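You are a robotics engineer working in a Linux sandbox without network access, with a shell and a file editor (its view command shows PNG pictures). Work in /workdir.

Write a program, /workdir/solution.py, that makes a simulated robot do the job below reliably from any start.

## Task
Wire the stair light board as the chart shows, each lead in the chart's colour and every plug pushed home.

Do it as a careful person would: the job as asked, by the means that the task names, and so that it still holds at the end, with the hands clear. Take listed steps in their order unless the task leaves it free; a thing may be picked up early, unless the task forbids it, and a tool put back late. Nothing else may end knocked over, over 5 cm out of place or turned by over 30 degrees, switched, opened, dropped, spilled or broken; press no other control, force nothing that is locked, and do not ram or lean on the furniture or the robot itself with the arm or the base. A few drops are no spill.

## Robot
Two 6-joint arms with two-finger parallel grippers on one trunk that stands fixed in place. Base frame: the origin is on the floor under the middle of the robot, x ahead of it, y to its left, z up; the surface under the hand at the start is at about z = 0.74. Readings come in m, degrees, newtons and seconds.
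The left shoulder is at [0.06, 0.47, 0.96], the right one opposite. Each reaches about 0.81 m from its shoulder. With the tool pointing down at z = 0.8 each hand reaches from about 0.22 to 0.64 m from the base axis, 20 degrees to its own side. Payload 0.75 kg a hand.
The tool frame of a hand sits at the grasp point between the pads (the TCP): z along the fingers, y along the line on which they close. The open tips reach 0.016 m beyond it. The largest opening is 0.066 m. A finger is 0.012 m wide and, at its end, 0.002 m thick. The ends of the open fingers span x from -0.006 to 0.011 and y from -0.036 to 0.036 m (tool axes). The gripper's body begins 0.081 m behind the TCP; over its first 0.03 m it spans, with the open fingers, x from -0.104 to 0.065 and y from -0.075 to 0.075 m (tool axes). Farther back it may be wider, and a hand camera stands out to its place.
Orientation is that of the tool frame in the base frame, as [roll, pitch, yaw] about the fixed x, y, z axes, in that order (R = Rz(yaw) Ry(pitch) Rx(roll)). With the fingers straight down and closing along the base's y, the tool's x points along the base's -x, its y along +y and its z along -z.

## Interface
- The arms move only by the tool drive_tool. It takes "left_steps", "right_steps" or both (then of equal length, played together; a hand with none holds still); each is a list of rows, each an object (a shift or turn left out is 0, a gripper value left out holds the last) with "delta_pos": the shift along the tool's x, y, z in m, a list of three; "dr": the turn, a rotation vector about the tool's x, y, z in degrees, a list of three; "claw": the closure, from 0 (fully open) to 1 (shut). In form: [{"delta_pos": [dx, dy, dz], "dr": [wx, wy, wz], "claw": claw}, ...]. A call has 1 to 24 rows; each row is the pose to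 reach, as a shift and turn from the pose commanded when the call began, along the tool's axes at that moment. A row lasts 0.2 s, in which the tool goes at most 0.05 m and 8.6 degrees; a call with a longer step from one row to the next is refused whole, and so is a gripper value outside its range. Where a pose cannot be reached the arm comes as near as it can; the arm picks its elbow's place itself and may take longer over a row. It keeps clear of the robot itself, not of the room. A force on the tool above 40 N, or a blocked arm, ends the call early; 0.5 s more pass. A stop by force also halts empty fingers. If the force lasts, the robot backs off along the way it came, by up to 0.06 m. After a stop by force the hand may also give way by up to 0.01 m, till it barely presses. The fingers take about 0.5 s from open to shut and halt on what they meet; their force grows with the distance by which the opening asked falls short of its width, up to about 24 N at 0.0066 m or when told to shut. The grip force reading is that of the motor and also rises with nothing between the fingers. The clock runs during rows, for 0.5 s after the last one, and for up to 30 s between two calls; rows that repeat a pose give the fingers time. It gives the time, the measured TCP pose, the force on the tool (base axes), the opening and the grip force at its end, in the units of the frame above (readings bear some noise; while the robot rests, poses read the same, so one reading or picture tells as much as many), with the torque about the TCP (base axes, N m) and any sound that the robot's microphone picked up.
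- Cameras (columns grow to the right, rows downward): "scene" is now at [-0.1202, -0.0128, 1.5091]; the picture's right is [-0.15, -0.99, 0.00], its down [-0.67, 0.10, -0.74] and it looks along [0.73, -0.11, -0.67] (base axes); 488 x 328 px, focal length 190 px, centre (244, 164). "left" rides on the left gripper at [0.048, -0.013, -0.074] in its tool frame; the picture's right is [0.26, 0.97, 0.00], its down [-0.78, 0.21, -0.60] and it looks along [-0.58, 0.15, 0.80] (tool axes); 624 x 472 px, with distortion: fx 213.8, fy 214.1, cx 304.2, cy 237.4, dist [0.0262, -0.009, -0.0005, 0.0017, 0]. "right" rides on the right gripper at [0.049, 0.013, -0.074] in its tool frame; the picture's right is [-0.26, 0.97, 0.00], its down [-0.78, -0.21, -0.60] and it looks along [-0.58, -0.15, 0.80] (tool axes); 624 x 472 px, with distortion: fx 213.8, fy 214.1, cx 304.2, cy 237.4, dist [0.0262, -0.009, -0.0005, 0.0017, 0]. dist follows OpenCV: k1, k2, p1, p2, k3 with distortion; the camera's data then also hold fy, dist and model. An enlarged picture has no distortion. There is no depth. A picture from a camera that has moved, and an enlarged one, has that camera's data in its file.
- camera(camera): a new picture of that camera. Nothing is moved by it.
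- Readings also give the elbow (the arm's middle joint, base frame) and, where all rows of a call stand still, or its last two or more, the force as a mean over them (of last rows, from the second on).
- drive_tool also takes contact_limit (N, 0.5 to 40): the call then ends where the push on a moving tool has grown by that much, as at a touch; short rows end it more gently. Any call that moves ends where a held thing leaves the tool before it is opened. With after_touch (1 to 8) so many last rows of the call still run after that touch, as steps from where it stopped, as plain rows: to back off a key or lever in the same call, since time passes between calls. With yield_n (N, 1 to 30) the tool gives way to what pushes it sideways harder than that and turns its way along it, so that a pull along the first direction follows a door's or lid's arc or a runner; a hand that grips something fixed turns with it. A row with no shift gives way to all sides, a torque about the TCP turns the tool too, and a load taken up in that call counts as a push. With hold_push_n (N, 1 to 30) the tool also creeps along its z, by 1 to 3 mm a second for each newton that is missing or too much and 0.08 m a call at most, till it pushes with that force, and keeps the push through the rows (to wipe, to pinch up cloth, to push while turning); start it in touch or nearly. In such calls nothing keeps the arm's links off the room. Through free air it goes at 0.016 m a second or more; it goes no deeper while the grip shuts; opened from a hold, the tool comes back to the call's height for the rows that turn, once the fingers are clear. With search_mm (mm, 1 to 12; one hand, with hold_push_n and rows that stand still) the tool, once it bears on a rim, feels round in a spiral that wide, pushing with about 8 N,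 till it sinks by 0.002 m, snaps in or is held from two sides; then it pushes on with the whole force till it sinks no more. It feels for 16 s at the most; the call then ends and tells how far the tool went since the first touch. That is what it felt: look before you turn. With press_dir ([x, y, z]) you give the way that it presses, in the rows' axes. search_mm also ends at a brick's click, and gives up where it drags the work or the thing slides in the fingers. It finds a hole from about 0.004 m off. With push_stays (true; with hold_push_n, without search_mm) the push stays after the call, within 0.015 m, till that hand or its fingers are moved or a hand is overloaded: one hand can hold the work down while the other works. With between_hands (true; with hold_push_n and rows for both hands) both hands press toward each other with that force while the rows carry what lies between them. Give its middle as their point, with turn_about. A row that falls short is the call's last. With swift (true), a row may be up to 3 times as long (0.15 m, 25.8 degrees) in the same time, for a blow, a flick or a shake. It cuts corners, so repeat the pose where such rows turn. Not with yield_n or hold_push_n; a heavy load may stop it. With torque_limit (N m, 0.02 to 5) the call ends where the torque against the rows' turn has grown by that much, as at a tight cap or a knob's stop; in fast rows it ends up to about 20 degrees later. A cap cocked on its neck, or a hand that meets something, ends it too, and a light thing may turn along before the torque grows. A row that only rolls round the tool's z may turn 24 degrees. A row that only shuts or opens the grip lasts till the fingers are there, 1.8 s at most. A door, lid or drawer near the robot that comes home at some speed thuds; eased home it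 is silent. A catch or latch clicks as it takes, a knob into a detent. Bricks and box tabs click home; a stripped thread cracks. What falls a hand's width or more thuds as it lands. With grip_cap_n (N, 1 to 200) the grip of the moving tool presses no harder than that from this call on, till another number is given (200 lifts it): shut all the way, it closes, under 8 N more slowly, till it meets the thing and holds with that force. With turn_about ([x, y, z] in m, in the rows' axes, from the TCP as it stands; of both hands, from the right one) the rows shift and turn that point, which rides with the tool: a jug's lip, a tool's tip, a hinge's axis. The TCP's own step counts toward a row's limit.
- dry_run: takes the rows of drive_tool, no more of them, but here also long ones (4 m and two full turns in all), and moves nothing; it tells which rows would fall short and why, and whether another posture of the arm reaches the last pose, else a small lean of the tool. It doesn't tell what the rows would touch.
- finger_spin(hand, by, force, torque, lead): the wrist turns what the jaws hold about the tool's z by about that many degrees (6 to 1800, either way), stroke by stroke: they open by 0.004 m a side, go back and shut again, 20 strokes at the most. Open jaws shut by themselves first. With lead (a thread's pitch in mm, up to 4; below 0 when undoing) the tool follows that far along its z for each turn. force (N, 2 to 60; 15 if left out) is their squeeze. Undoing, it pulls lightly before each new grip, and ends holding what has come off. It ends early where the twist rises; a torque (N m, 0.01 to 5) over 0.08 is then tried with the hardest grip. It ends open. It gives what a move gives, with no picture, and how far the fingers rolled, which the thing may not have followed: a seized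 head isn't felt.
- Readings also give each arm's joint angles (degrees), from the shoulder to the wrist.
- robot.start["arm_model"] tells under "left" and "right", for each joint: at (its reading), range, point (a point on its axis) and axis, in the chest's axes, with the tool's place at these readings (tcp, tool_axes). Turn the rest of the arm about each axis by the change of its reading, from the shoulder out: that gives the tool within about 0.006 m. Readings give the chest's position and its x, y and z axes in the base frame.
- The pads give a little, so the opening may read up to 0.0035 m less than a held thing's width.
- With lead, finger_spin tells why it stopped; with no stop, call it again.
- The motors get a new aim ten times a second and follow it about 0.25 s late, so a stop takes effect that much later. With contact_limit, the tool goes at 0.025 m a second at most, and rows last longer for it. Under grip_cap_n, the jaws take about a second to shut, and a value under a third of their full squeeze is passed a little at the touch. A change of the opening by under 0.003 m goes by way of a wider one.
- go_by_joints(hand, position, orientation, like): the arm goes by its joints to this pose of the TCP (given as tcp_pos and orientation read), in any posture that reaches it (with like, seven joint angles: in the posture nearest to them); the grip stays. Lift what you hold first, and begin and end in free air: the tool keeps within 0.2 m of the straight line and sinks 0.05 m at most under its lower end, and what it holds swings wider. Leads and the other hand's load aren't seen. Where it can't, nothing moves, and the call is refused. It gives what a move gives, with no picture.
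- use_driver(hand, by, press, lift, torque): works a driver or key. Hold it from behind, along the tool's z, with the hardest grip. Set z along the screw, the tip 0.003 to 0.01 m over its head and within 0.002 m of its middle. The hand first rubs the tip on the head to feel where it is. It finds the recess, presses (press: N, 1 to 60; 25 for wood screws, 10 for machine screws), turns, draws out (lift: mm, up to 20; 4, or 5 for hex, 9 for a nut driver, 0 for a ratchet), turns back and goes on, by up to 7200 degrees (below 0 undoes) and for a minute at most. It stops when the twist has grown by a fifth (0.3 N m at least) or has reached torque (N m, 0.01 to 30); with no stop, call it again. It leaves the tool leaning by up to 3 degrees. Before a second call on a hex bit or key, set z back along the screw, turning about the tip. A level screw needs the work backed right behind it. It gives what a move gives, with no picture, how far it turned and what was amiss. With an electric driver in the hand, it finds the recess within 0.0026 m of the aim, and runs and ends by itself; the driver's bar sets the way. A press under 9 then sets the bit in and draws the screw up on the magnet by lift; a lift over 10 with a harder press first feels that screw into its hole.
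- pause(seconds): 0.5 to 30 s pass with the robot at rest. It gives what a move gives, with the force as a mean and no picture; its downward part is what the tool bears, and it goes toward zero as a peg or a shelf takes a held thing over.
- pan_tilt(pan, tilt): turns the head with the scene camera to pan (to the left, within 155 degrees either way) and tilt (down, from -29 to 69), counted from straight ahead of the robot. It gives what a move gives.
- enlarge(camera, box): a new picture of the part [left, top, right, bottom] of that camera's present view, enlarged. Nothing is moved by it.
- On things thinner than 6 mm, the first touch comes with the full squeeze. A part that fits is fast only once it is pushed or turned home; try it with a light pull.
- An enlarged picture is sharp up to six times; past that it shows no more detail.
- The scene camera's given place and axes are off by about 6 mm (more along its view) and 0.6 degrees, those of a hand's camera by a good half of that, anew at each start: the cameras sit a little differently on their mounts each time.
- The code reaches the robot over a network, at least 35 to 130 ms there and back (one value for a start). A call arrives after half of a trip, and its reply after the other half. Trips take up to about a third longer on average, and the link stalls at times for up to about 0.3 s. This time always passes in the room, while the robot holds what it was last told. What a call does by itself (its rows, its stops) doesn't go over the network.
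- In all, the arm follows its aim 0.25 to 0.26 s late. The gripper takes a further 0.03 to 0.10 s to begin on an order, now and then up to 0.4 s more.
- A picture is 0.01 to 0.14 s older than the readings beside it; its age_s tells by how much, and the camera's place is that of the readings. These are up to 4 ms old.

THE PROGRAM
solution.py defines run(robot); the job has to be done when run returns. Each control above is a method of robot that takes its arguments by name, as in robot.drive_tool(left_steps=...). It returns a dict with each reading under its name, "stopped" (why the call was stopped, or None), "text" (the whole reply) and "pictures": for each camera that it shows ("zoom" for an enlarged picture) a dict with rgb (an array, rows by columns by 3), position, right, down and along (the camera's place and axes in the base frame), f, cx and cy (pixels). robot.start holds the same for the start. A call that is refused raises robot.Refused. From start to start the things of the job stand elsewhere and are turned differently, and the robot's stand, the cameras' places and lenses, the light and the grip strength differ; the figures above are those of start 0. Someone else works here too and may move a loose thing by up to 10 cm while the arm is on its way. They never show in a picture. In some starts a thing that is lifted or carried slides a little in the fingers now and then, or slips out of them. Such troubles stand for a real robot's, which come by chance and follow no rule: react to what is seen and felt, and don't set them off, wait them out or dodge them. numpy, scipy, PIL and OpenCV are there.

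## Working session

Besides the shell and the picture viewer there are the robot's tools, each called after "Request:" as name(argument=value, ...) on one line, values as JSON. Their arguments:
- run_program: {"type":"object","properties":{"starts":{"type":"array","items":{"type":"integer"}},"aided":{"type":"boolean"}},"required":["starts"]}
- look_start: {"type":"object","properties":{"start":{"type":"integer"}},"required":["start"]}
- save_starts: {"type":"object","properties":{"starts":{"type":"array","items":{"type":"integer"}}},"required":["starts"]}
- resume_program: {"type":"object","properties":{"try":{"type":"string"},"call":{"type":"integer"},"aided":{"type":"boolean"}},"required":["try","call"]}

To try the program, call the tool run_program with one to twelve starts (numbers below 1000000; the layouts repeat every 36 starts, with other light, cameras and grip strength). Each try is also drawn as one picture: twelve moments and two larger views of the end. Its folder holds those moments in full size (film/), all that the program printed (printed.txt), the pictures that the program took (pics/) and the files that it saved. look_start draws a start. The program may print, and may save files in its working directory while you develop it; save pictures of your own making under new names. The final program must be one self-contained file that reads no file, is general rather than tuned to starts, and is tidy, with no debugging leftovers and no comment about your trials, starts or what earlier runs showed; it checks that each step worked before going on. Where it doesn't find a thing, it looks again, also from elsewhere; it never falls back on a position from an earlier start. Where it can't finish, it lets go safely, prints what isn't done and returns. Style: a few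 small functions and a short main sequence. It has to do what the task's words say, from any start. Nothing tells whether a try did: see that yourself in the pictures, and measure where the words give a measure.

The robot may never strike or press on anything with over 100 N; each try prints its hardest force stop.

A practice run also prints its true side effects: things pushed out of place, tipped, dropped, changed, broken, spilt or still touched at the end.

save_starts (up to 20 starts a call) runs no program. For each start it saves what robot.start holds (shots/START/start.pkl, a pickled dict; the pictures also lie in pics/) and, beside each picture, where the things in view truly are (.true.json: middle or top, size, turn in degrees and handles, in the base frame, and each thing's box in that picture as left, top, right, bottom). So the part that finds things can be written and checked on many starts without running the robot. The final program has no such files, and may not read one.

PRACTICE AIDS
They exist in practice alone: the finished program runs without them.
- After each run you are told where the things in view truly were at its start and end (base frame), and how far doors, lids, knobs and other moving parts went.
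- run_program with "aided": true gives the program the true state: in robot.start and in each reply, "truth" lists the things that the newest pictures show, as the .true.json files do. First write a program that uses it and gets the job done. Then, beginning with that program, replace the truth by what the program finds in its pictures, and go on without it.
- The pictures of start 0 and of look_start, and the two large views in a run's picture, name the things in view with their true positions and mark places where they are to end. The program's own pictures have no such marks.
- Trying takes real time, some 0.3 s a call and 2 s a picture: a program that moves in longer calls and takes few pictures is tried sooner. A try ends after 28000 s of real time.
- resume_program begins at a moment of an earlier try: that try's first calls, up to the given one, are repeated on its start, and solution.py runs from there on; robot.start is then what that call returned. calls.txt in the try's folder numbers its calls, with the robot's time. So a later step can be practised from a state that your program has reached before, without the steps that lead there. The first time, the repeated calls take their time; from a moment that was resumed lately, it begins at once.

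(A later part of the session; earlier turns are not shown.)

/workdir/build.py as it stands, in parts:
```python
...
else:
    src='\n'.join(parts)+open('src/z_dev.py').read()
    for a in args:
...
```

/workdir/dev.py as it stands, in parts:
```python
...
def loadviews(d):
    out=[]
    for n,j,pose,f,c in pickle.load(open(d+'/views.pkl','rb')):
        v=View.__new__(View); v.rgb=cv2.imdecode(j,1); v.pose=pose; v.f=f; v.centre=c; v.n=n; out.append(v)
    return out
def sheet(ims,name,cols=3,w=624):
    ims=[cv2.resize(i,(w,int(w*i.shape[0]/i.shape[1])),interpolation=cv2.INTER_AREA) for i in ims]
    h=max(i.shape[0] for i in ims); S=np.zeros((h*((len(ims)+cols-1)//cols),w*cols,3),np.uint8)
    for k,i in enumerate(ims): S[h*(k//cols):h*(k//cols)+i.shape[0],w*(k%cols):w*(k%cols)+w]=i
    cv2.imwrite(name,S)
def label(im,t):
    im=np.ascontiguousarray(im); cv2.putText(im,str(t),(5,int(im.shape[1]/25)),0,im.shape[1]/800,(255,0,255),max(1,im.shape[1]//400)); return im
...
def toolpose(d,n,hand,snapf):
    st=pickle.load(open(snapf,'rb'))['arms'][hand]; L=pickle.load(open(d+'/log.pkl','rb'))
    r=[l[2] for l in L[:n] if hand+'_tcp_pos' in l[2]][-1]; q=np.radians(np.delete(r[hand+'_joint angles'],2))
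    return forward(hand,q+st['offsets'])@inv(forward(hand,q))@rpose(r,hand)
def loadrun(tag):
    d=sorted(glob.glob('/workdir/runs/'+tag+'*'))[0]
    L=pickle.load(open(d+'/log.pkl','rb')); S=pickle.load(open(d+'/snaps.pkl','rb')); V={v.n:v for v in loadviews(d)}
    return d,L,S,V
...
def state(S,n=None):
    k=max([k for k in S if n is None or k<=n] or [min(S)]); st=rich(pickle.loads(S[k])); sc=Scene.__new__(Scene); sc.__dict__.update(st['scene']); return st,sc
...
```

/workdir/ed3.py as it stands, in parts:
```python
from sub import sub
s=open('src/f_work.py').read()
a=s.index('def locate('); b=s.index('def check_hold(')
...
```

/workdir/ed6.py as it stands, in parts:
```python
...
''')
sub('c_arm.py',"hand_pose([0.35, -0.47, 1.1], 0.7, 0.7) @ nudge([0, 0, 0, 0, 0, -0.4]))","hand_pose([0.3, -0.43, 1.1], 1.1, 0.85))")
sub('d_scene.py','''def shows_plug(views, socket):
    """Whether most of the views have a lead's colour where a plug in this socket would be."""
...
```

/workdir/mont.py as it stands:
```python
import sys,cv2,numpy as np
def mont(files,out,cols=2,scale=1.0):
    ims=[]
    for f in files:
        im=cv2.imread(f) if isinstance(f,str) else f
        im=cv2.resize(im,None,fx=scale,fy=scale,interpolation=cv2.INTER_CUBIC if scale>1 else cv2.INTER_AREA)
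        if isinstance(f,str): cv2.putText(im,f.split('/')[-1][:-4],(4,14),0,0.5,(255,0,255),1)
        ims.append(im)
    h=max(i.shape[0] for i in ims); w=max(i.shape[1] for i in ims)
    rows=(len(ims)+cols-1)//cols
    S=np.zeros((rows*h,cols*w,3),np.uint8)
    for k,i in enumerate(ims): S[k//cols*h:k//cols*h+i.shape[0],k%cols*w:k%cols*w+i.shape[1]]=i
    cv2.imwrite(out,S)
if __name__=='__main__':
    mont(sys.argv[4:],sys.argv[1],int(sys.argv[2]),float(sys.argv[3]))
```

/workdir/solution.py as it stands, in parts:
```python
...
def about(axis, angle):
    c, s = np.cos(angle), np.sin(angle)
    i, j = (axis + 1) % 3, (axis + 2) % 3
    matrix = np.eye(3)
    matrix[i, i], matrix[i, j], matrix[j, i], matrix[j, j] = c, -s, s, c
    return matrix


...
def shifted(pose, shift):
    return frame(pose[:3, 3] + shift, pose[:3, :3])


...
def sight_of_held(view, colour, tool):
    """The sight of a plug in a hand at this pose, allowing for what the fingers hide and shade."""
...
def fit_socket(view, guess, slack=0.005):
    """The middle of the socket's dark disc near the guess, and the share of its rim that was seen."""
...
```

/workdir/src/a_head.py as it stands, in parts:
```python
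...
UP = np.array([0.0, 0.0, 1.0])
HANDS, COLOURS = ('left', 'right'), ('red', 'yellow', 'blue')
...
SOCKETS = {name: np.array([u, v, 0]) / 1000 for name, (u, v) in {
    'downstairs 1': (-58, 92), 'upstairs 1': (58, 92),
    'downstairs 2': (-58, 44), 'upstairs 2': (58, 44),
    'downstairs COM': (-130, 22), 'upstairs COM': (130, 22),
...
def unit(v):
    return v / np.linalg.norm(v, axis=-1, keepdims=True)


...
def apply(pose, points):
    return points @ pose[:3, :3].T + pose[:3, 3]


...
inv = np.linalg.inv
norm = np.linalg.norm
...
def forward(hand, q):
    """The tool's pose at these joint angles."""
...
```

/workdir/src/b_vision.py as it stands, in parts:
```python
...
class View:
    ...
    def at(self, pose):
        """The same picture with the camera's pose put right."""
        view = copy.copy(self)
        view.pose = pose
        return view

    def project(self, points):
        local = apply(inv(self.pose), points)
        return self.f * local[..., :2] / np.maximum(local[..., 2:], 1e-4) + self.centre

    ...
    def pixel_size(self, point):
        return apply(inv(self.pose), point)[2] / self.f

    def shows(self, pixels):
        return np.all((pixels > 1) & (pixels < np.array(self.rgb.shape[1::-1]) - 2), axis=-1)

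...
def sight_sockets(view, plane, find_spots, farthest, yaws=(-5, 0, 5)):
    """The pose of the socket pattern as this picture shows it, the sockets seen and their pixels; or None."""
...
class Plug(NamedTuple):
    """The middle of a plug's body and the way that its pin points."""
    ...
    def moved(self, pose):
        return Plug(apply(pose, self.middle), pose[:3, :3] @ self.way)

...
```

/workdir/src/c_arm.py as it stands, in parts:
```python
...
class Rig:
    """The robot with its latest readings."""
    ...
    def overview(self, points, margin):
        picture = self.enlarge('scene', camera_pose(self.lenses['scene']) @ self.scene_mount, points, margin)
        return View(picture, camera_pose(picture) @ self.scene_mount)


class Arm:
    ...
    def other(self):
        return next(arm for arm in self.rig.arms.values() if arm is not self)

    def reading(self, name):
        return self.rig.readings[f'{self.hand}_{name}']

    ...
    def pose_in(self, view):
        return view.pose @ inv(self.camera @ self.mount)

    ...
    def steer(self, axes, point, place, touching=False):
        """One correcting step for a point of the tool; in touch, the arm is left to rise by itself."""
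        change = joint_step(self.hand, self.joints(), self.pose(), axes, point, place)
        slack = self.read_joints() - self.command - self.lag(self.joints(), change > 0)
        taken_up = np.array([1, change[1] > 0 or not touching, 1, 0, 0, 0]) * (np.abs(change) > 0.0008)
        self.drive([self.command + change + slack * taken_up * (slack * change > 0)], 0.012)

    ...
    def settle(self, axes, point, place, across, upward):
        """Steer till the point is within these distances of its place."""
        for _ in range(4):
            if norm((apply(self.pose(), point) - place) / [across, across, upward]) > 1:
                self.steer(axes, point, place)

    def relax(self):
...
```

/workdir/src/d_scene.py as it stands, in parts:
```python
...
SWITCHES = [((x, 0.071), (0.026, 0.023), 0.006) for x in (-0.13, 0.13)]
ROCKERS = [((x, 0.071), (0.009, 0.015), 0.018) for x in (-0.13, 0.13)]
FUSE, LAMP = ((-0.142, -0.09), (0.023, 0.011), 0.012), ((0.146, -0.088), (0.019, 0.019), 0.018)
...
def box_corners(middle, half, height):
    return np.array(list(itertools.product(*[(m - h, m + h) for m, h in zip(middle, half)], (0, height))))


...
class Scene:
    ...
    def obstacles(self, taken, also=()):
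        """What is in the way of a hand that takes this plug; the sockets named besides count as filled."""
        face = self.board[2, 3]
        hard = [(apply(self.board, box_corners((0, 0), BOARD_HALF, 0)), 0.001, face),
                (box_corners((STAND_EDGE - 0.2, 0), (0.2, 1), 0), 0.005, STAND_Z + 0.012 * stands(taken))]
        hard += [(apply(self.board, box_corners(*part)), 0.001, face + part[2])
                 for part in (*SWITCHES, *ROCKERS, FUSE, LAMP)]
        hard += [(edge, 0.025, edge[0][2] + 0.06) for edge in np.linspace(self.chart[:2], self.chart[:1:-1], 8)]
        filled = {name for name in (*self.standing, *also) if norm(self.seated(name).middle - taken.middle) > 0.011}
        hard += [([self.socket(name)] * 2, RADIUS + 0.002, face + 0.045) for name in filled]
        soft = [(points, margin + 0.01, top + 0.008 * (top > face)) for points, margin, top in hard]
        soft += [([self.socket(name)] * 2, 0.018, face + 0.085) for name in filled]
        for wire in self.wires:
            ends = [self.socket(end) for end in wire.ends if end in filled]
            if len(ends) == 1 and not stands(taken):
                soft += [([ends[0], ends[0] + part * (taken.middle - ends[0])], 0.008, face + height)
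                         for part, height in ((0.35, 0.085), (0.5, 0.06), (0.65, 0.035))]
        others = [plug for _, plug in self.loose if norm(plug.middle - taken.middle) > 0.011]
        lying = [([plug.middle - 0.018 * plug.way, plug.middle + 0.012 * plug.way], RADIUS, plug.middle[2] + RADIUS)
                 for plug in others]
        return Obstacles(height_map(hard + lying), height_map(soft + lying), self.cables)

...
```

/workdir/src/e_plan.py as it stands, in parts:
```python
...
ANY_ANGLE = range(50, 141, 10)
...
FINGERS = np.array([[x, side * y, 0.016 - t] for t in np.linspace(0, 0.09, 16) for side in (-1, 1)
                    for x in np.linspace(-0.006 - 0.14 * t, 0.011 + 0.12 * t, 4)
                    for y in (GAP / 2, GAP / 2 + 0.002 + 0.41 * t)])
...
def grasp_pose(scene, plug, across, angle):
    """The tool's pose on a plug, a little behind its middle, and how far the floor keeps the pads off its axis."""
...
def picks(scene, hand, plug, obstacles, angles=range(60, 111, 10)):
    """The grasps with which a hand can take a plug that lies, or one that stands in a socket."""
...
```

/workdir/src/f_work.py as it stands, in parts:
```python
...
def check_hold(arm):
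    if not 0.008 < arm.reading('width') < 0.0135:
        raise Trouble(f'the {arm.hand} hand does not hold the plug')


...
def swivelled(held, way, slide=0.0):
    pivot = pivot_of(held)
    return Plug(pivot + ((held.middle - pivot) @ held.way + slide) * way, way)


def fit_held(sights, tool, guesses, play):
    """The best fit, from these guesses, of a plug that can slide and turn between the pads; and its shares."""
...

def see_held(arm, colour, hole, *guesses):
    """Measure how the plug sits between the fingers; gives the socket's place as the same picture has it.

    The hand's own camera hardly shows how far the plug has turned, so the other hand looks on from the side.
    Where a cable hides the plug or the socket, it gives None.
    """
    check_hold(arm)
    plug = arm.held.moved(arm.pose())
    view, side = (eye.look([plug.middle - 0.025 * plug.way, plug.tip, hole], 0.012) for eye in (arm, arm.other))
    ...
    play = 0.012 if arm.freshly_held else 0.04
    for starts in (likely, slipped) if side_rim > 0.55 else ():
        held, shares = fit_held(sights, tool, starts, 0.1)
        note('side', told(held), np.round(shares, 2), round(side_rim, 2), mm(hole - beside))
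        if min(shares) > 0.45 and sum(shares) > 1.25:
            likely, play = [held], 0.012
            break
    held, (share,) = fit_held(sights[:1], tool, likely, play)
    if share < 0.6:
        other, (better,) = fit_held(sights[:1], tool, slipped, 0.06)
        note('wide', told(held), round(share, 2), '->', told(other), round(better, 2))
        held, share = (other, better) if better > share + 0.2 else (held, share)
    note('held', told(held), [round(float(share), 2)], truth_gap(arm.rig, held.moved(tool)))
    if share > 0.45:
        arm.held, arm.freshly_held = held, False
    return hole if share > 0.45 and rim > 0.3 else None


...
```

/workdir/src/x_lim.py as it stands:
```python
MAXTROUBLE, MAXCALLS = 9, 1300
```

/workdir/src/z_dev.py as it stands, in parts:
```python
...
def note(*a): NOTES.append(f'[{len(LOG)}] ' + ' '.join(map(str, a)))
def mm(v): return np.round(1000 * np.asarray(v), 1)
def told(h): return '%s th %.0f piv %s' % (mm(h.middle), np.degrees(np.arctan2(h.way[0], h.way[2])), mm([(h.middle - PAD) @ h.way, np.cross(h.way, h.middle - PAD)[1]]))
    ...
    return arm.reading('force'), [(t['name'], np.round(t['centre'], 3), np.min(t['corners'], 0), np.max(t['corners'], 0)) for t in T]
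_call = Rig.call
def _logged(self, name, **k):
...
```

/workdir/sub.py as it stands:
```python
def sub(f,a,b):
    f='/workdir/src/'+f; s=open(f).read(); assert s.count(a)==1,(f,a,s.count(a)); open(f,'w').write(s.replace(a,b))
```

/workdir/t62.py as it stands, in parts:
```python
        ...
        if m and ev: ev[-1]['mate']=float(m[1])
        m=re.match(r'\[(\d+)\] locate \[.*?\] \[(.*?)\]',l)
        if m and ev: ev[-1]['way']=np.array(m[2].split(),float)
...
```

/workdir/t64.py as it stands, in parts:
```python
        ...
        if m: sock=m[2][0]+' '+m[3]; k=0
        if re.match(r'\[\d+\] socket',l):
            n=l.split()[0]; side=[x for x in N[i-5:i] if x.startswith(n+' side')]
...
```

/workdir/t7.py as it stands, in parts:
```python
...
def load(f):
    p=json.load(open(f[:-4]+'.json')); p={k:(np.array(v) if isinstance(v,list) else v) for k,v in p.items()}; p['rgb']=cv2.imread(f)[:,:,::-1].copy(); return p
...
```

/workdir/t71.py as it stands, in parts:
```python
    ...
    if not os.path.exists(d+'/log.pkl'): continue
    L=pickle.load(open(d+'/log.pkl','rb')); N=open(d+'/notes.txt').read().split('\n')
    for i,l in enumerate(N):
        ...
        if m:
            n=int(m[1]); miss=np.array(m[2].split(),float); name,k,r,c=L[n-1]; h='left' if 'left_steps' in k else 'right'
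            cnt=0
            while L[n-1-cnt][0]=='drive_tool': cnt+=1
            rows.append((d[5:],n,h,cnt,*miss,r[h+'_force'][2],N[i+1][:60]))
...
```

```bash
cd /workdir && cat > t72.py <<'E'
from dev import *
d,L,S,V=loadrun('038_start86'); st,sc=state(S,min(S))
print(sc.board[:3,3])
sc.loose=[]; sc.standing=sc.home={'downstairs 1','upstairs 1','upstairs 2'}
corner=np.array([-0.104,0.048,0.006]); way=unit(np.array([-0.032,-0.025,0])); side=np.cross(UP,way)
for off in (0.005,0.006,0.007,0.008):
  for along in (-0.002,0.002):
    plug=Plug(corner+off*side+along*way,way).moved(sc.board)
    G=[g for h in HANDS for g in picks(sc,h,plug,sc.obstacles(plug),ANY_ANGLE)]; G.sort(key=lambda g:g.cost)
    out=[]
    for g in G[:3]:
        pose,lift=grasp_pose(sc,plug,g.across,g.angle); F=apply(inv(sc.board),apply(pose,FINGERS)); on=(F[:,0]<-0.104)&(F[:,1]>0.048)
        out.append((round(g.cost,1),g.hand,round(np.degrees(g.angle)),round(np.degrees(np.arccos(-g.across[2]))),round(lift*1000,1),on.any() and round(F[on,2].min()*1000,1)))
    print(off,along,out)
F=[]
for d in sorted(glob.glob('runs/038_*')):
    L=pickle.load(open(d+'/log.pkl','rb')); N=open(d+'/notes.txt').read().split('\n')
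    for l in N:
        if '] locate' in l or '] socket' in l:
            n=int(l[1:l.index(']')]); c=[x for x in L[:n] if x[0]=='drive_tool'][-1]; h='left' if 'left_steps' in c[1] else 'right'; F.append(c[2][h+'_force'][2])
print(np.percentile(F,[0,5,50,95,99,100]))
E
python3 t72.py
```

```text
[ 0.3881 -0.0179  0.7774]
0.005 -0.002 [(np.float64(2.1), 'left', 80, 8, np.float64(3.0), np.float64(5.5)), (np.float64(2.3), 'left', 90, 16, np.float64(3.2), np.float64(6.6)), (np.float64(4.5), 'left', 100, 16, np.float64(4.6), np.float64(6.6))]
0.005 0.002 [(np.float64(2.1), 'left', 80, 8, np.float64(3.0), np.float64(4.8)), (np.float64(2.5), 'left', 90, 16, np.float64(3.2), np.float64(6.6)), (np.float64(4.7), 'left', 100, 16, np.float64(4.6), np.float64(6.6))]
0.006 -0.002 [(np.float64(2.0), 'left', 80, 8, np.float64(3.0), np.float64(5.5)), (np.float64(2.3), 'left', 90, 16, np.float64(3.2), np.float64(6.6)), (np.float64(4.5), 'left', 100, 16, np.float64(4.6), np.float64(6.6))]
0.006 0.002 [(np.float64(2.0), 'left', 80, 8, np.float64(3.0), np.float64(4.8)), (np.float64(2.4), 'left', 90, 16, np.float64(3.2), np.float64(6.6)), (np.float64(4.7), 'left', 100, 16, np.float64(4.6), np.float64(6.6))]
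0.007 -0.002 [(np.float64(1.9), 'left', 80, 8, np.float64(3.0), np.float64(5.8)), (np.float64(2.2), 'left', 90, 16, np.float64(3.2), np.float64(6.6)), (np.float64(4.4), 'left', 100, 16, np.float64(4.6), np.float64(6.6))]
0.007 0.002 [(np.float64(1.9), 'left', 80, 8, np.float64(3.0), np.float64(5.5)), (np.float64(2.4), 'left', 90, 16, np.float64(3.2), np.float64(6.6)), (np.float64(4.6), 'left', 100, 16, np.float64(4.6), np.float64(7.1))]
0.008 -0.002 [(np.float64(1.9), 'left', 80, 8, np.float64(3.0), np.float64(6.5)), (np.float64(2.2), 'left', 90, 16, np.float64(3.2), np.float64(6.6)), (np.float64(4.4), 'left', 100, 16, np.float64(4.6), np.float64(6.6))]
0.008 0.002 [(np.float64(1.8), 'left', 80, 8, np.float64(3.0), np.float64(5.5)), (np.float64(2.2), 'left', 90, 16, np.float64(3.2), np.float64(6.6)), (np.float64(4.5), 'left', 100, 16, np.float64(4.6), np.float64(7.1))]
[-7.     2.     3.2    4.4    4.765  5.1  ]
```

```bash
cd /workdir && cat > t73.py <<'E'
from dev import *
d,L,S,V=loadrun('038_start86'); st,sc=state(S,min(S))
ims=[]
n0=min(S)
# calibration pictures: poses corrected with the fitted offsets
for n,v in V.items():
    if n>n0 or L[n-1][0]!='enlarge': continue
    h=L[n-1][1]['camera']
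    if h=='scene' or n>42: continue
    a=st['arms'][h]; r=[l[2] for l in L[:n] if h+'_tcp_pos' in l[2]][-1]; q=np.radians(np.delete(r[h+'_joint angles'],2))
    ims.append((n,h,q,v,a))
out=[]
raw={}
for v in loadviews(d):
    raw.setdefault(v.n,v)
for n,h,q,v,a in ims:
    v=raw[n]; v=v.at(forward(h,q+a['offsets'])@inv(forward(h,q))@v.pose@a['mount'])
    s=sight_sockets(v,sc.board,dark_discs,0.02)
    if not s: continue
    B=s[0]
    for x in (-0.13,0.13):
        c=v.project(apply(B,np.array([x,0.071,0.005])))
        eye=apply(inv(B),v.pose[:3,3])-[x,0.071,0]
        if not v.shows(c) or norm(eye)>0.3 or eye[2]/norm(eye)>0.8: continue
        k=6; R=int(0.042/v.pixel_size(apply(B,np.array([x,0.071,0.005]))))
        M=np.array([[k,0,-k*(c[0]-R)],[0,k,-k*(c[1]-R)]]); im=cv2.warpAffine(v.rgb[:,:,::-1],M,(2*R*k,2*R*k),flags=cv2.INTER_CUBIC).copy()
        for z,col in ((0,(255,0,0)),(0.006,(0,0,255))):
            P=np.array([[x+i*0.026,0.071+j*0.023,z] for i,j in ((-1,-1),(1,-1),(1,1),(-1,1))]); p=v.project(apply(B,P))@M[:,:2].T+M[:,2]
            for u in p: cv2.circle(im,tuple(u.round().astype(int)),4,col,-1)
        out.append(label(im,'%d %.2f'%(n,eye[2]/norm(eye))))
print(len(out)); sheet(out[:9],'v/a.png',3,500)
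E
python3 t73.py
```

```text
11
```

View /workdir/v/a.png

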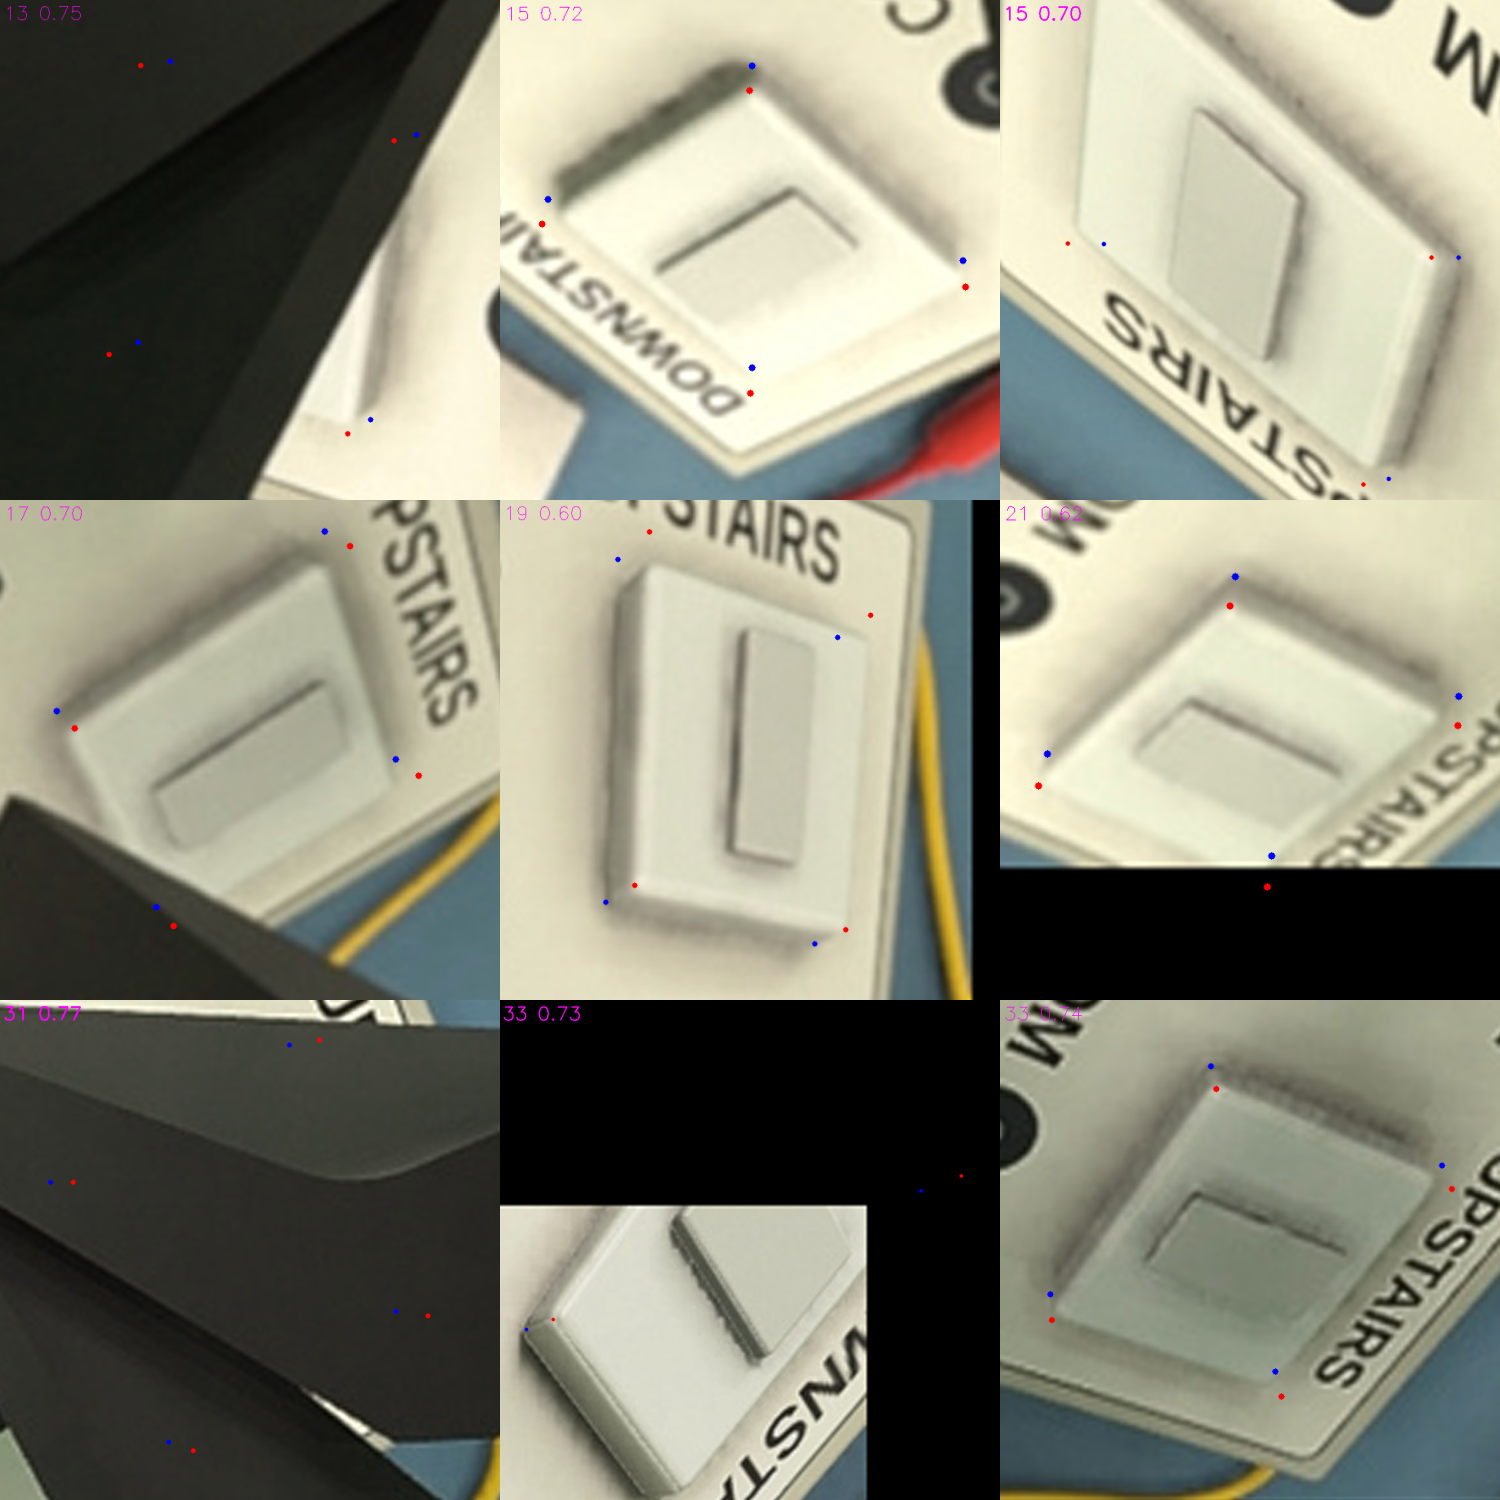

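```bash
cd /workdir && rm -rf old/src_039 && cp -r src old/src_039 && cp runs/039_start300/solution.py old/final_039.py && cat > ed8.py <<'E'
from sub import sub
sub('c_arm.py','''        """Steer till the point is within these distances of its place."""
        for _ in range(4):
            if norm((apply(self.pose(), point) - place) / [across, across, upward]) > 1:
                self.steer(axes, point, place)
''','''        """Steer till the point is within these distances of its place, but no lower once something bears the hand."""
        for _ in range(4):
            here = apply(self.pose(), point)
            if self.reading('force')[2] > 16:
                place = np.r_[place[:2], max(place[2], here[2])]
            if norm((here - place) / [across, across, upward]) > 1:
                self.steer(axes, point, place)
''')
sub('d_scene.py','''        hard += [(apply(self.board, box_corners(*part)), 0.001, face + part[2])
                 for part in (*SWITCHES, *ROCKERS, FUSE, LAMP)]
''','''        spare = 0.003 * (taken.middle[2] < face + 0.009)
        hard += [(apply(self.board, box_corners(*part)), 0.001, face + part[2] + spare)
                 for part in (*SWITCHES, *ROCKERS, FUSE, LAMP)]
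''')
s=open('src/f_work.py').read()
a=s.index('def see_held('); b=s.index("    if share < 0.6:\n        other")
s=s[:a]+'''def see_from_side(arm, colour, view, hole, points, attempts):
    """The held plug as this view of its hand and one from the other hand, or else the head, show it; or None."""
    tool = arm.pose_in(view)
    for look in (arm.other.look, arm.rig.overview):
        side = look(points, 0.012)
        beside, rim = fit_socket(side, hole, 0.007)
        sights = [sight_of_held(each, colour, tool) for each in (view, side.at(shifted(side.pose, hole - beside)))]
        for starts in attempts if rim > 0.55 else ():
            held, shares = fit_held(sights, tool, starts, 0.1)
            note('side', look.__name__, told(held), np.round(shares, 2), round(rim, 2), mm(hole - beside))
            if min(shares) > 0.45 and sum(shares) > 1.25:
                note('head', head_test(arm, colour, view, hole, points, attempts) if look.__name__ == 'look' else '')
                return held
    return None


def see_held(arm, colour, hole, *guesses):
    """Measure how the plug sits between the fingers; gives the socket's place as the same picture has it.

    The hand's own camera hardly shows how far the plug has turned, so another looks on from the side.
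    Where a cable hides the plug or the socket, it gives None.
    """
    check_hold(arm)
    plug = arm.held.moved(arm.pose())
    points = [plug.middle - 0.025 * plug.way, plug.tip, hole]
    view = arm.look(points, 0.012)
    seen, rim = fit_socket(view, hole)
    hole, tool = seen if rim > 0.3 else hole, arm.pose_in(view)
    likely = [swivelled(guess, guess.way, slide) for guess in (arm.held, *guesses) for slide in (0, 0.004, -0.004)]
    slipped = [swivelled(arm.held, about(1, angle) @ UP, slide)
               for slide in (0.004, -0.003, -0.01) for angle in np.radians(range(25, 131, 15))]
    sure = see_from_side(arm, colour, view, hole, points, (likely, slipped))
    sights = [sight_of_held(view, colour, tool)]
    held, (share,) = fit_held(sights, tool, [sure] if sure else likely, 0.012 if sure or arm.freshly_held else 0.04)
'''+s[b:].replace('fit_held(sights[:1], tool, slipped','fit_held(sights, tool, slipped')
open('src/f_work.py','w').write(s)
s=open('src/z_dev.py').read()
s=s.replace('_call = Rig.call','''def head_test(arm, colour, view, hole, points, attempts):
    tool = arm.pose_in(view); side = arm.rig.overview(points, 0.012); beside, rim = fit_socket(side, hole, 0.007)
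    sights = [sight_of_held(each, colour, tool) for each in (view, side.at(shifted(side.pose, hole - beside)))]
    held, shares = fit_held(sights, tool, attempts[0], 0.1)
    return ' '.join(map(str, (told(held), np.round(shares, 2), round(rim, 2), mm(hole - beside))))
_call = Rig.call''')
open('src/z_dev.py','w').write(s)
E
python3 ed8.py && python3 build.py src/x_lim.py && python3 lint.py | cut -c1-200 | tail -5; sed -n '/^def see_from_side/,/^def line_up/p' src/f_work.py
```

```text
long 1926 122 finally: dump(); print(sum('TROUBLE' in n for n in NOTES), 'troubles',
unused ['unsnap', 'base64', 'zlib']
undefined set()
local unused hang {'k'}
1928 lines
def see_from_side(arm, colour, view, hole, points, attempts):
    """The held plug as this view of its hand and one from the other hand, or else the head, show it; or None."""
    tool = arm.pose_in(view)
    for look in (arm.other.look, arm.rig.overview):
        side = look(points, 0.012)
        beside, rim = fit_socket(side, hole, 0.007)
        sights = [sight_of_held(each, colour, tool) for each in (view, side.at(shifted(side.pose, hole - beside)))]
        for starts in attempts if rim > 0.55 else ():
            held, shares = fit_held(sights, tool, starts, 0.1)
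            note('side', look.__name__, told(held), np.round(shares, 2), round(rim, 2), mm(hole - beside))
            if min(shares) > 0.45 and sum(shares) > 1.25:
                note('head', head_test(arm, colour, view, hole, points, attempts) if look.__name__ == 'look' else '')
                return held
    return None


def see_held(arm, colour, hole, *guesses):
    """Measure how the plug sits between the fingers; gives the socket's place as the same picture has it.

    The hand's own camera hardly shows how far the plug has turned, so another looks on from the side.
    Where a cable hides the plug or the socket, it gives None.
    """
    check_hold(arm)
    plug = arm.held.moved(arm.pose())
    points = [plug.middle - 0.025 * plug.way, plug.tip, hole]
    view = arm.look(points, 0.012)
    seen, rim = fit_socket(view, hole)
    hole, tool = seen if rim > 0.3 else hole, arm.pose_in(view)
    likely = [swivelled(guess, guess.way, slide) for guess in (arm.held, *guesses) for slide in (0, 0.004, -0.004)]
    slipped = [swivelled(arm.held, about(1, angle) @ UP, slide)
               for slide in (0.004, -0.003, -0.01) for angle in np.radians(range(25, 131, 15))]
    sure = see_from_side(arm, colour, view, hole, points, (likely, slipped))
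    sights = [sight_of_held(view, colour, tool)]
    held, (share,) = fit_held(sights, tool, [sure] if sure else likely, 0.012 if sure or arm.freshly_held else 0.04)
    if share < 0.6:
        other, (better,) = fit_held(sights, tool, slipped, 0.06)
        note('wide', told(held), round(share, 2), '->', told(other), round(better, 2))
        held, share = (other, better) if better > share + 0.2 else (held, share)
    note('held', told(held), [round(float(share), 2)], truth_gap(arm.rig, held.moved(tool)))
    if share > 0.45:
        arm.held, arm.freshly_held = held, False
    return hole if share > 0.45 and rim > 0.3 else None


def line_up(arm, colour, hole, axes):
```

Request:
run_program(starts=[301,302,304,155,163,305], aided=true)

```text
start 301: the program ran to its end; ended at 946 s after 668 calls; force stops 0; side effects: none; picture: runs/040_start301/film.png
truly, at the start (base frame, m): red lead middle [0.506, 0.23, 0.746]; red plug middle [0.428, 0.265, 0.746], turned -94.0 degrees; red plug middle [0.425, 0.223, 0.746], turned -94.0 degrees; red lead middle [0.51, -0.324, 0.743]; yellow lead middle [0.593, 0.3, 0.743]; yellow plug middle [0.51, 0.299, 0.746], turned -75.0 degrees; yellow plug middle [0.521, 0.259, 0.746], turned -75.0 degrees; yellow lead middle [0.645, -0.273, 0.743]; yellow plug middle [0.567, -0.244, 0.746], turned -96.0 degrees; yellow plug middle [0.563, -0.286, 0.746], turned -96.0 degrees; red lead middle [0.507, 0.411, 0.743]; red plug middle [0.425, 0.428, 0.746], turned -87.0 degrees; red plug middle [0.427, 0.386, 0.746], turned -87.0 degrees; blue lead middle [0.614, -0.404, 0.743]; wiring board middle [0.482, -0.019, 0.767], turned -83.0 degrees
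truly, at the end (base frame, m): red lead middle [0.464, 0.111, 0.866]; red plug middle [0.42, 0.125, 0.789], turned -129.0 degrees; red plug middle [0.489, 0.112, 0.789], turned -24.0 degrees; red lead middle [0.487, -0.131, 0.855]; red plug middle [0.454, -0.173, 0.789], turned -73.0 degrees; red plug middle [0.519, -0.146, 0.789], turned 15.0 degrees; yellow lead middle [0.608, -0.003, 0.836]; yellow plug middle [0.566, 0.049, 0.789], turned -136.0 degrees; yellow plug middle [0.58, -0.066, 0.789], turned -12.0 degrees; yellow lead middle [0.554, -0.01, 0.851]; yellow plug middle [0.519, 0.044, 0.789], turned -161.0 degrees; yellow plug middle [0.532, -0.072, 0.789], turned -43.0 degrees; red lead middle [0.417, 0.02, 0.841]; red plug middle [0.392, -0.007, 0.789], turned -138.0 degrees; red plug middle [0.384, 0.065, 0.789], turned -78.0 degrees; blue lead middle [0.396, -0.079, 0.866]
yellow lead: the fingers did not get round the plug
yellow lead: the fingers did not get round the plug
All the leads are plugged home.
2 troubles 667 calls 2014 s

start 302: the program ran to its end; ended at 1042 s after 639 calls; force stops 0; side effects: none; picture: runs/040_start302/film.png
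truly, at the start (base frame, m): red lead middle [0.526, 0.249, 0.743]; red plug middle [0.442, 0.248, 0.746], turned -75.0 degrees; red plug middle [0.453, 0.208, 0.746], turned -75.0 degrees; red lead middle [0.35, -0.297, 0.743]; red plug middle [0.267, -0.307, 0.746], turned -69.0 degrees; red plug middle [0.282, -0.346, 0.746], turned -69.0 degrees; yellow lead middle [0.414, 0.283, 0.743]; yellow plug middle [0.343, 0.323, 0.746], turned -110.0 degrees; yellow plug middle [0.329, 0.284, 0.746], turned -110.0 degrees; yellow lead middle [0.489, -0.224, 0.743]; yellow plug middle [0.408, -0.243, 0.746], turned -62.0 degrees; yellow plug middle [0.428, -0.28, 0.746], turned -62.0 degrees; red lead middle [0.45, 0.409, 0.743]; red plug middle [0.379, 0.455, 0.746], turned -108.0 degrees; red plug middle [0.366, 0.415, 0.746], turned -108.0 degrees; blue lead middle [0.528, -0.427, 0.743]
truly, at the end (base frame, m): red lead middle [0.375, 0.132, 0.864]; red plug middle [0.33, 0.129, 0.789], turned -132.0 degrees; red plug middle [0.398, 0.114, 0.789], turned -14.0 degrees; red lead middle [0.374, -0.146, 0.856]; red plug middle [0.351, -0.171, 0.789], turned 177.0 degrees; red plug middle [0.416, -0.146, 0.789], turned -58.0 degrees; yellow lead middle [0.51, -0.008, 0.842]; yellow plug middle [0.473, 0.047, 0.789], turned -139.0 degrees; yellow plug middle [0.481, -0.069, 0.789], turned -21.0 degrees; yellow lead middle [0.462, -0.012, 0.844]; yellow plug middle [0.425, 0.043, 0.789], turned -169.0 degrees; yellow plug middle [0.433, -0.073, 0.789], turned -37.0 degrees; red lead middle [0.262, 0.029, 0.812]; red plug middle [0.296, -0.002, 0.789], turned -24.0 degrees; red plug middle [0.291, 0.071, 0.789], turned -170.0 degrees; blue lead middle [0.321, -0.061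, 0.846]
red lead: the red plug is not where it was seen
All the leads are plugged home.
1 troubles 639 calls 2183 s

start 304: the program ran to its end; ended at 1064 s after 754 calls; force stops 1, the hardest at 40 N; side effects: none; picture: runs/040_start304/film.png
truly, at the start (base frame, m): red lead middle [0.416, 0.196, 0.743]; red plug middle [0.332, 0.198, 0.746], turned -78.0 degrees; red plug middle [0.341, 0.158, 0.746], turned -77.0 degrees; red lead middle [0.336, -0.34, 0.743]; red plug middle [0.253, -0.354, 0.746], turned -66.0 degrees; red plug middle [0.271, -0.393, 0.746], turned -66.0 degrees; yellow lead middle [0.486, 0.242, 0.743]; yellow plug middle [0.407, 0.271, 0.746], turned -96.0 degrees; yellow plug middle [0.403, 0.23, 0.746], turned -94.0 degrees; yellow lead middle [0.408, -0.327, 0.743]; yellow plug middle [0.33, -0.295, 0.746], turned -98.0 degrees; yellow plug middle [0.326, -0.338, 0.746], turned -97.0 degrees; red lead middle [0.455, 0.343, 0.743]; red plug middle [0.374, 0.365, 0.746], turned -91.0 degrees; red plug middle [0.374, 0.323, 0.746], turned -91.0 degrees; blue lead middle [0.401, -0.497, 0.743]
truly, at the end (base frame, m): red lead middle [0.285, 0.065, 0.838]; red plug middle [0.337, 0.071, 0.789], turned -122.0 degrees; red plug middle [0.269, 0.087, 0.789], turned -6.0 degrees; red lead middle [0.328, -0.183, 0.859]; red plug middle [0.352, -0.189, 0.789], turned -61.0 degrees; red plug middle [0.286, -0.212, 0.789], turned 28.0 degrees; yellow lead middle [0.447, -0.054, 0.843]; yellow plug middle [0.411, 0.003, 0.789], turned -150.0 degrees; yellow plug middle [0.418, -0.113, 0.789], turned -7.0 degrees; yellow lead middle [0.374, -0.051, 0.859]; yellow plug middle [0.37, -0.115, 0.789],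 turned -45.0 degrees; yellow plug middle [0.363, 0.0, 0.789], turned -33.0 degrees; red lead middle [0.239, 0.013, 0.832]; red plug middle [0.234, -0.043, 0.789], turned 168.0 degrees; red plug middle [0.23, 0.03, 0.789], turned -146.0 degrees; blue lead middle [0.228, -0.143, 0.845]
red lead: the red plug is not where it was seen
All the leads are plugged home.
1 troubles 754 calls 2294 s

start 155: the program ran to its end; ended at 929 s after 619 calls; force stops 0; side effects: none; picture: runs/040_start155/film.png
truly, at the start (base frame, m): red lead middle [0.382, 0.278, 0.743]; red plug middle [0.299, 0.292, 0.746], turned -85.0 degrees; red plug middle [0.303, 0.25, 0.746], turned -85.0 degrees; red lead middle [0.351, -0.225, 0.743]; red plug middle [0.272, -0.2, 0.746], turned -93.0 degrees; red plug middle [0.269, -0.242, 0.746], turned -93.0 degrees; yellow lead middle [0.49, 0.355, 0.743]; yellow plug middle [0.409, 0.376, 0.746], turned -90.0 degrees; yellow plug middle [0.409, 0.334, 0.746], turned -90.0 degrees; yellow lead middle [0.509, -0.211, 0.743]; yellow plug middle [0.429, -0.189, 0.746], turned -90.0 degrees; yellow plug middle [0.429, -0.231, 0.746], turned -90.0 degrees; red lead middle [0.573, 0.445, 0.743]; red plug middle [0.494, 0.474, 0.746], turned -96.0 degrees; red plug middle [0.49, 0.432, 0.746], turned -96.0 degrees; blue lead middle [0.479, -0.375, 0.743]
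truly, at the end (base frame, m): red lead middle [0.241, 0.114, 0.85]; red plug middle [0.255, 0.065, 0.789], turned -173.0 degrees; red plug middle [0.255, 0.138, 0.789], turned -23.0 degrees; red lead middle [0.339, -0.063, 0.85]; red plug middle [0.299, -0.107, 0.789], turned 3.0 degrees; red plug middle [0.366, -0.087, 0.789], turned -24.0 degrees; yellow lead middle [0.47, 0.045, 0.841]; yellow plug middle [0.435, 0.101, 0.789], turned -125.0 degrees; yellow plug middle [0.436, -0.015, 0.789], turned -13.0 degrees; yellow lead middle [0.419, 0.046, 0.845]; yellow plug middle [0.387, 0.101, 0.788], turned -173.0 degrees; yellow plug middle [0.388, -0.015, 0.789], turned -14.0 degrees; red lead middle [0.33, 0.188, 0.864]; red plug middle [0.298, 0.193, 0.789], turned 53.0 degrees; red plug middle [0.365, 0.173, 0.789], turned -145.0 degrees; blue lead middle [0.241, -0.02, 0.855]
yellow lead: the fingers did not get round the plug
All the leads are plugged home.
1 troubles 619 calls 2000 s

start 163: the program ran to its end; ended at 949 s after 605 calls; force stops 0; side effects: none; picture: runs/040_start163/film.png
truly, at the start (base frame, m): red lead middle [0.335, 0.311, 0.743]; red plug middle [0.26, 0.349, 0.746], turned -102.0 degrees; red plug middle [0.251, 0.308, 0.746], turned -102.0 degrees; red lead middle [0.376, -0.23, 0.743]; red plug middle [0.292, -0.219, 0.746], turned -83.0 degrees; red plug middle [0.298, -0.26, 0.746], turned -83.0 degrees; yellow lead middle [0.334, 0.47, 0.743]; yellow plug middle [0.254, 0.447, 0.746], turned -59.0 degrees; yellow plug middle [0.275, 0.411, 0.746], turned -60.0 degrees; yellow lead middle [0.485, -0.153, 0.743]; yellow plug middle [0.407, -0.124, 0.746], turned -95.0 degrees; yellow plug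 middle [0.403, -0.166, 0.746], turned -95.0 degrees; red lead middle [0.501, 0.53, 0.743]; red plug middle [0.419, 0.512, 0.746], turned -63.0 degrees; red plug middle [0.438, 0.475, 0.746], turned -63.0 degrees; blue lead middle [0.544, -0.396, 0.743]
truly, at the end (base frame, m): red lead middle [0.258, 0.148, 0.858]; red plug middle [0.266, 0.112, 0.789], turned -173.0 degrees; red plug middle [0.263, 0.184, 0.789], turned -43.0 degrees; red lead middle [0.329, -0.04, 0.85]; red plug middle [0.315, -0.059, 0.789], turned -151.0 degrees; red plug middle [0.381, -0.036, 0.789], turned -60.0 degrees; yellow lead middle [0.392, 0.086, 0.86]; yellow plug middle [0.401, 0.037, 0.789], turned 170.0 degrees; yellow plug middle [0.396, 0.152, 0.789], turned -153.0 degrees; yellow lead middle [0.482, 0.096, 0.833]; yellow plug middle [0.444, 0.154, 0.789], turned -160.0 degrees; yellow plug middle [0.448, 0.038, 0.789], turned -31.0 degrees; red lead middle [0.324, 0.21, 0.845]; red plug middle [0.372, 0.224, 0.789], turned -140.0 degrees; red plug middle [0.304, 0.241, 0.788], turned -40.0 degrees; blue lead middle [0.281, 0.034, 0.859]
All the leads are plugged home.
0 troubles 605 calls 2130 s

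start 305: the program ran to its end; ended at 999 s after 646 calls; force stops 0; side effects: none; picture: runs/040_start305/film.png
truly, at the start (base frame, m): red lead middle [0.55, 0.315, 0.743]; red plug middle [0.474, 0.351, 0.746], turned -101.0 degrees; red plug middle [0.466, 0.31, 0.746], turned -101.0 degrees; red lead middle [0.676, -0.248, 0.743]; red plug middle [0.598, -0.216, 0.746], turned -98.0 degrees; red plug middle [0.593, -0.257, 0.746], turned -98.0 degrees; yellow lead middle [0.645, 0.396, 0.743]; yellow plug middle [0.566, 0.424, 0.746], turned -94.0 degrees; yellow plug middle [0.563, 0.382, 0.746], turned -94.0 degrees; yellow lead middle [0.539, -0.19, 0.743]; yellow plug middle [0.458, -0.17, 0.746], turned -90.0 degrees; red lead middle [0.48, 0.444, 0.743]; red plug middle [0.416, 0.497, 0.746], turned -115.0 degrees; red plug middle [0.398, 0.459, 0.746], turned -115.0 degrees; blue lead middle [0.511, -0.348, 0.743]; blue plug middle [0.427, -0.352, 0.746], turned -73.0 degrees
truly, at the end (base frame, m): red lead middle [0.556, 0.218, 0.817]; red plug middle [0.493, 0.242, 0.789], turned 119.0 degrees; red plug middle [0.559, 0.218, 0.789], turned -134.0 degrees; red lead middle [0.521, -0.06, 0.865]; red plug middle [0.544, -0.042, 0.789], turned -177.0 degrees; red plug middle [0.476, -0.058, 0.789], turned -72.0 degrees; yellow lead middle [0.652, 0.079, 0.847]; yellow plug middle [0.625, 0.142, 0.789], turned -138.0 degrees; yellow plug middle [0.618, 0.026, 0.789], turned -88.0 degrees; yellow lead middle [0.607, 0.085, 0.843]; yellow plug middle [0.577, 0.145, 0.789], turned -148.0 degrees; yellow plug middle [0.57, 0.029, 0.789], turned -43.0 degrees; red lead middle [0.458, 0.147, 0.863]; red plug middle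 [0.443, 0.116, 0.789], turned 150.0 degrees; red plug middle [0.447, 0.189, 0.789], turned -128.0 degrees; blue lead middle [0.475, 0.05, 0.831]
All the leads are plugged home.
0 troubles 646 calls 2084 s
```

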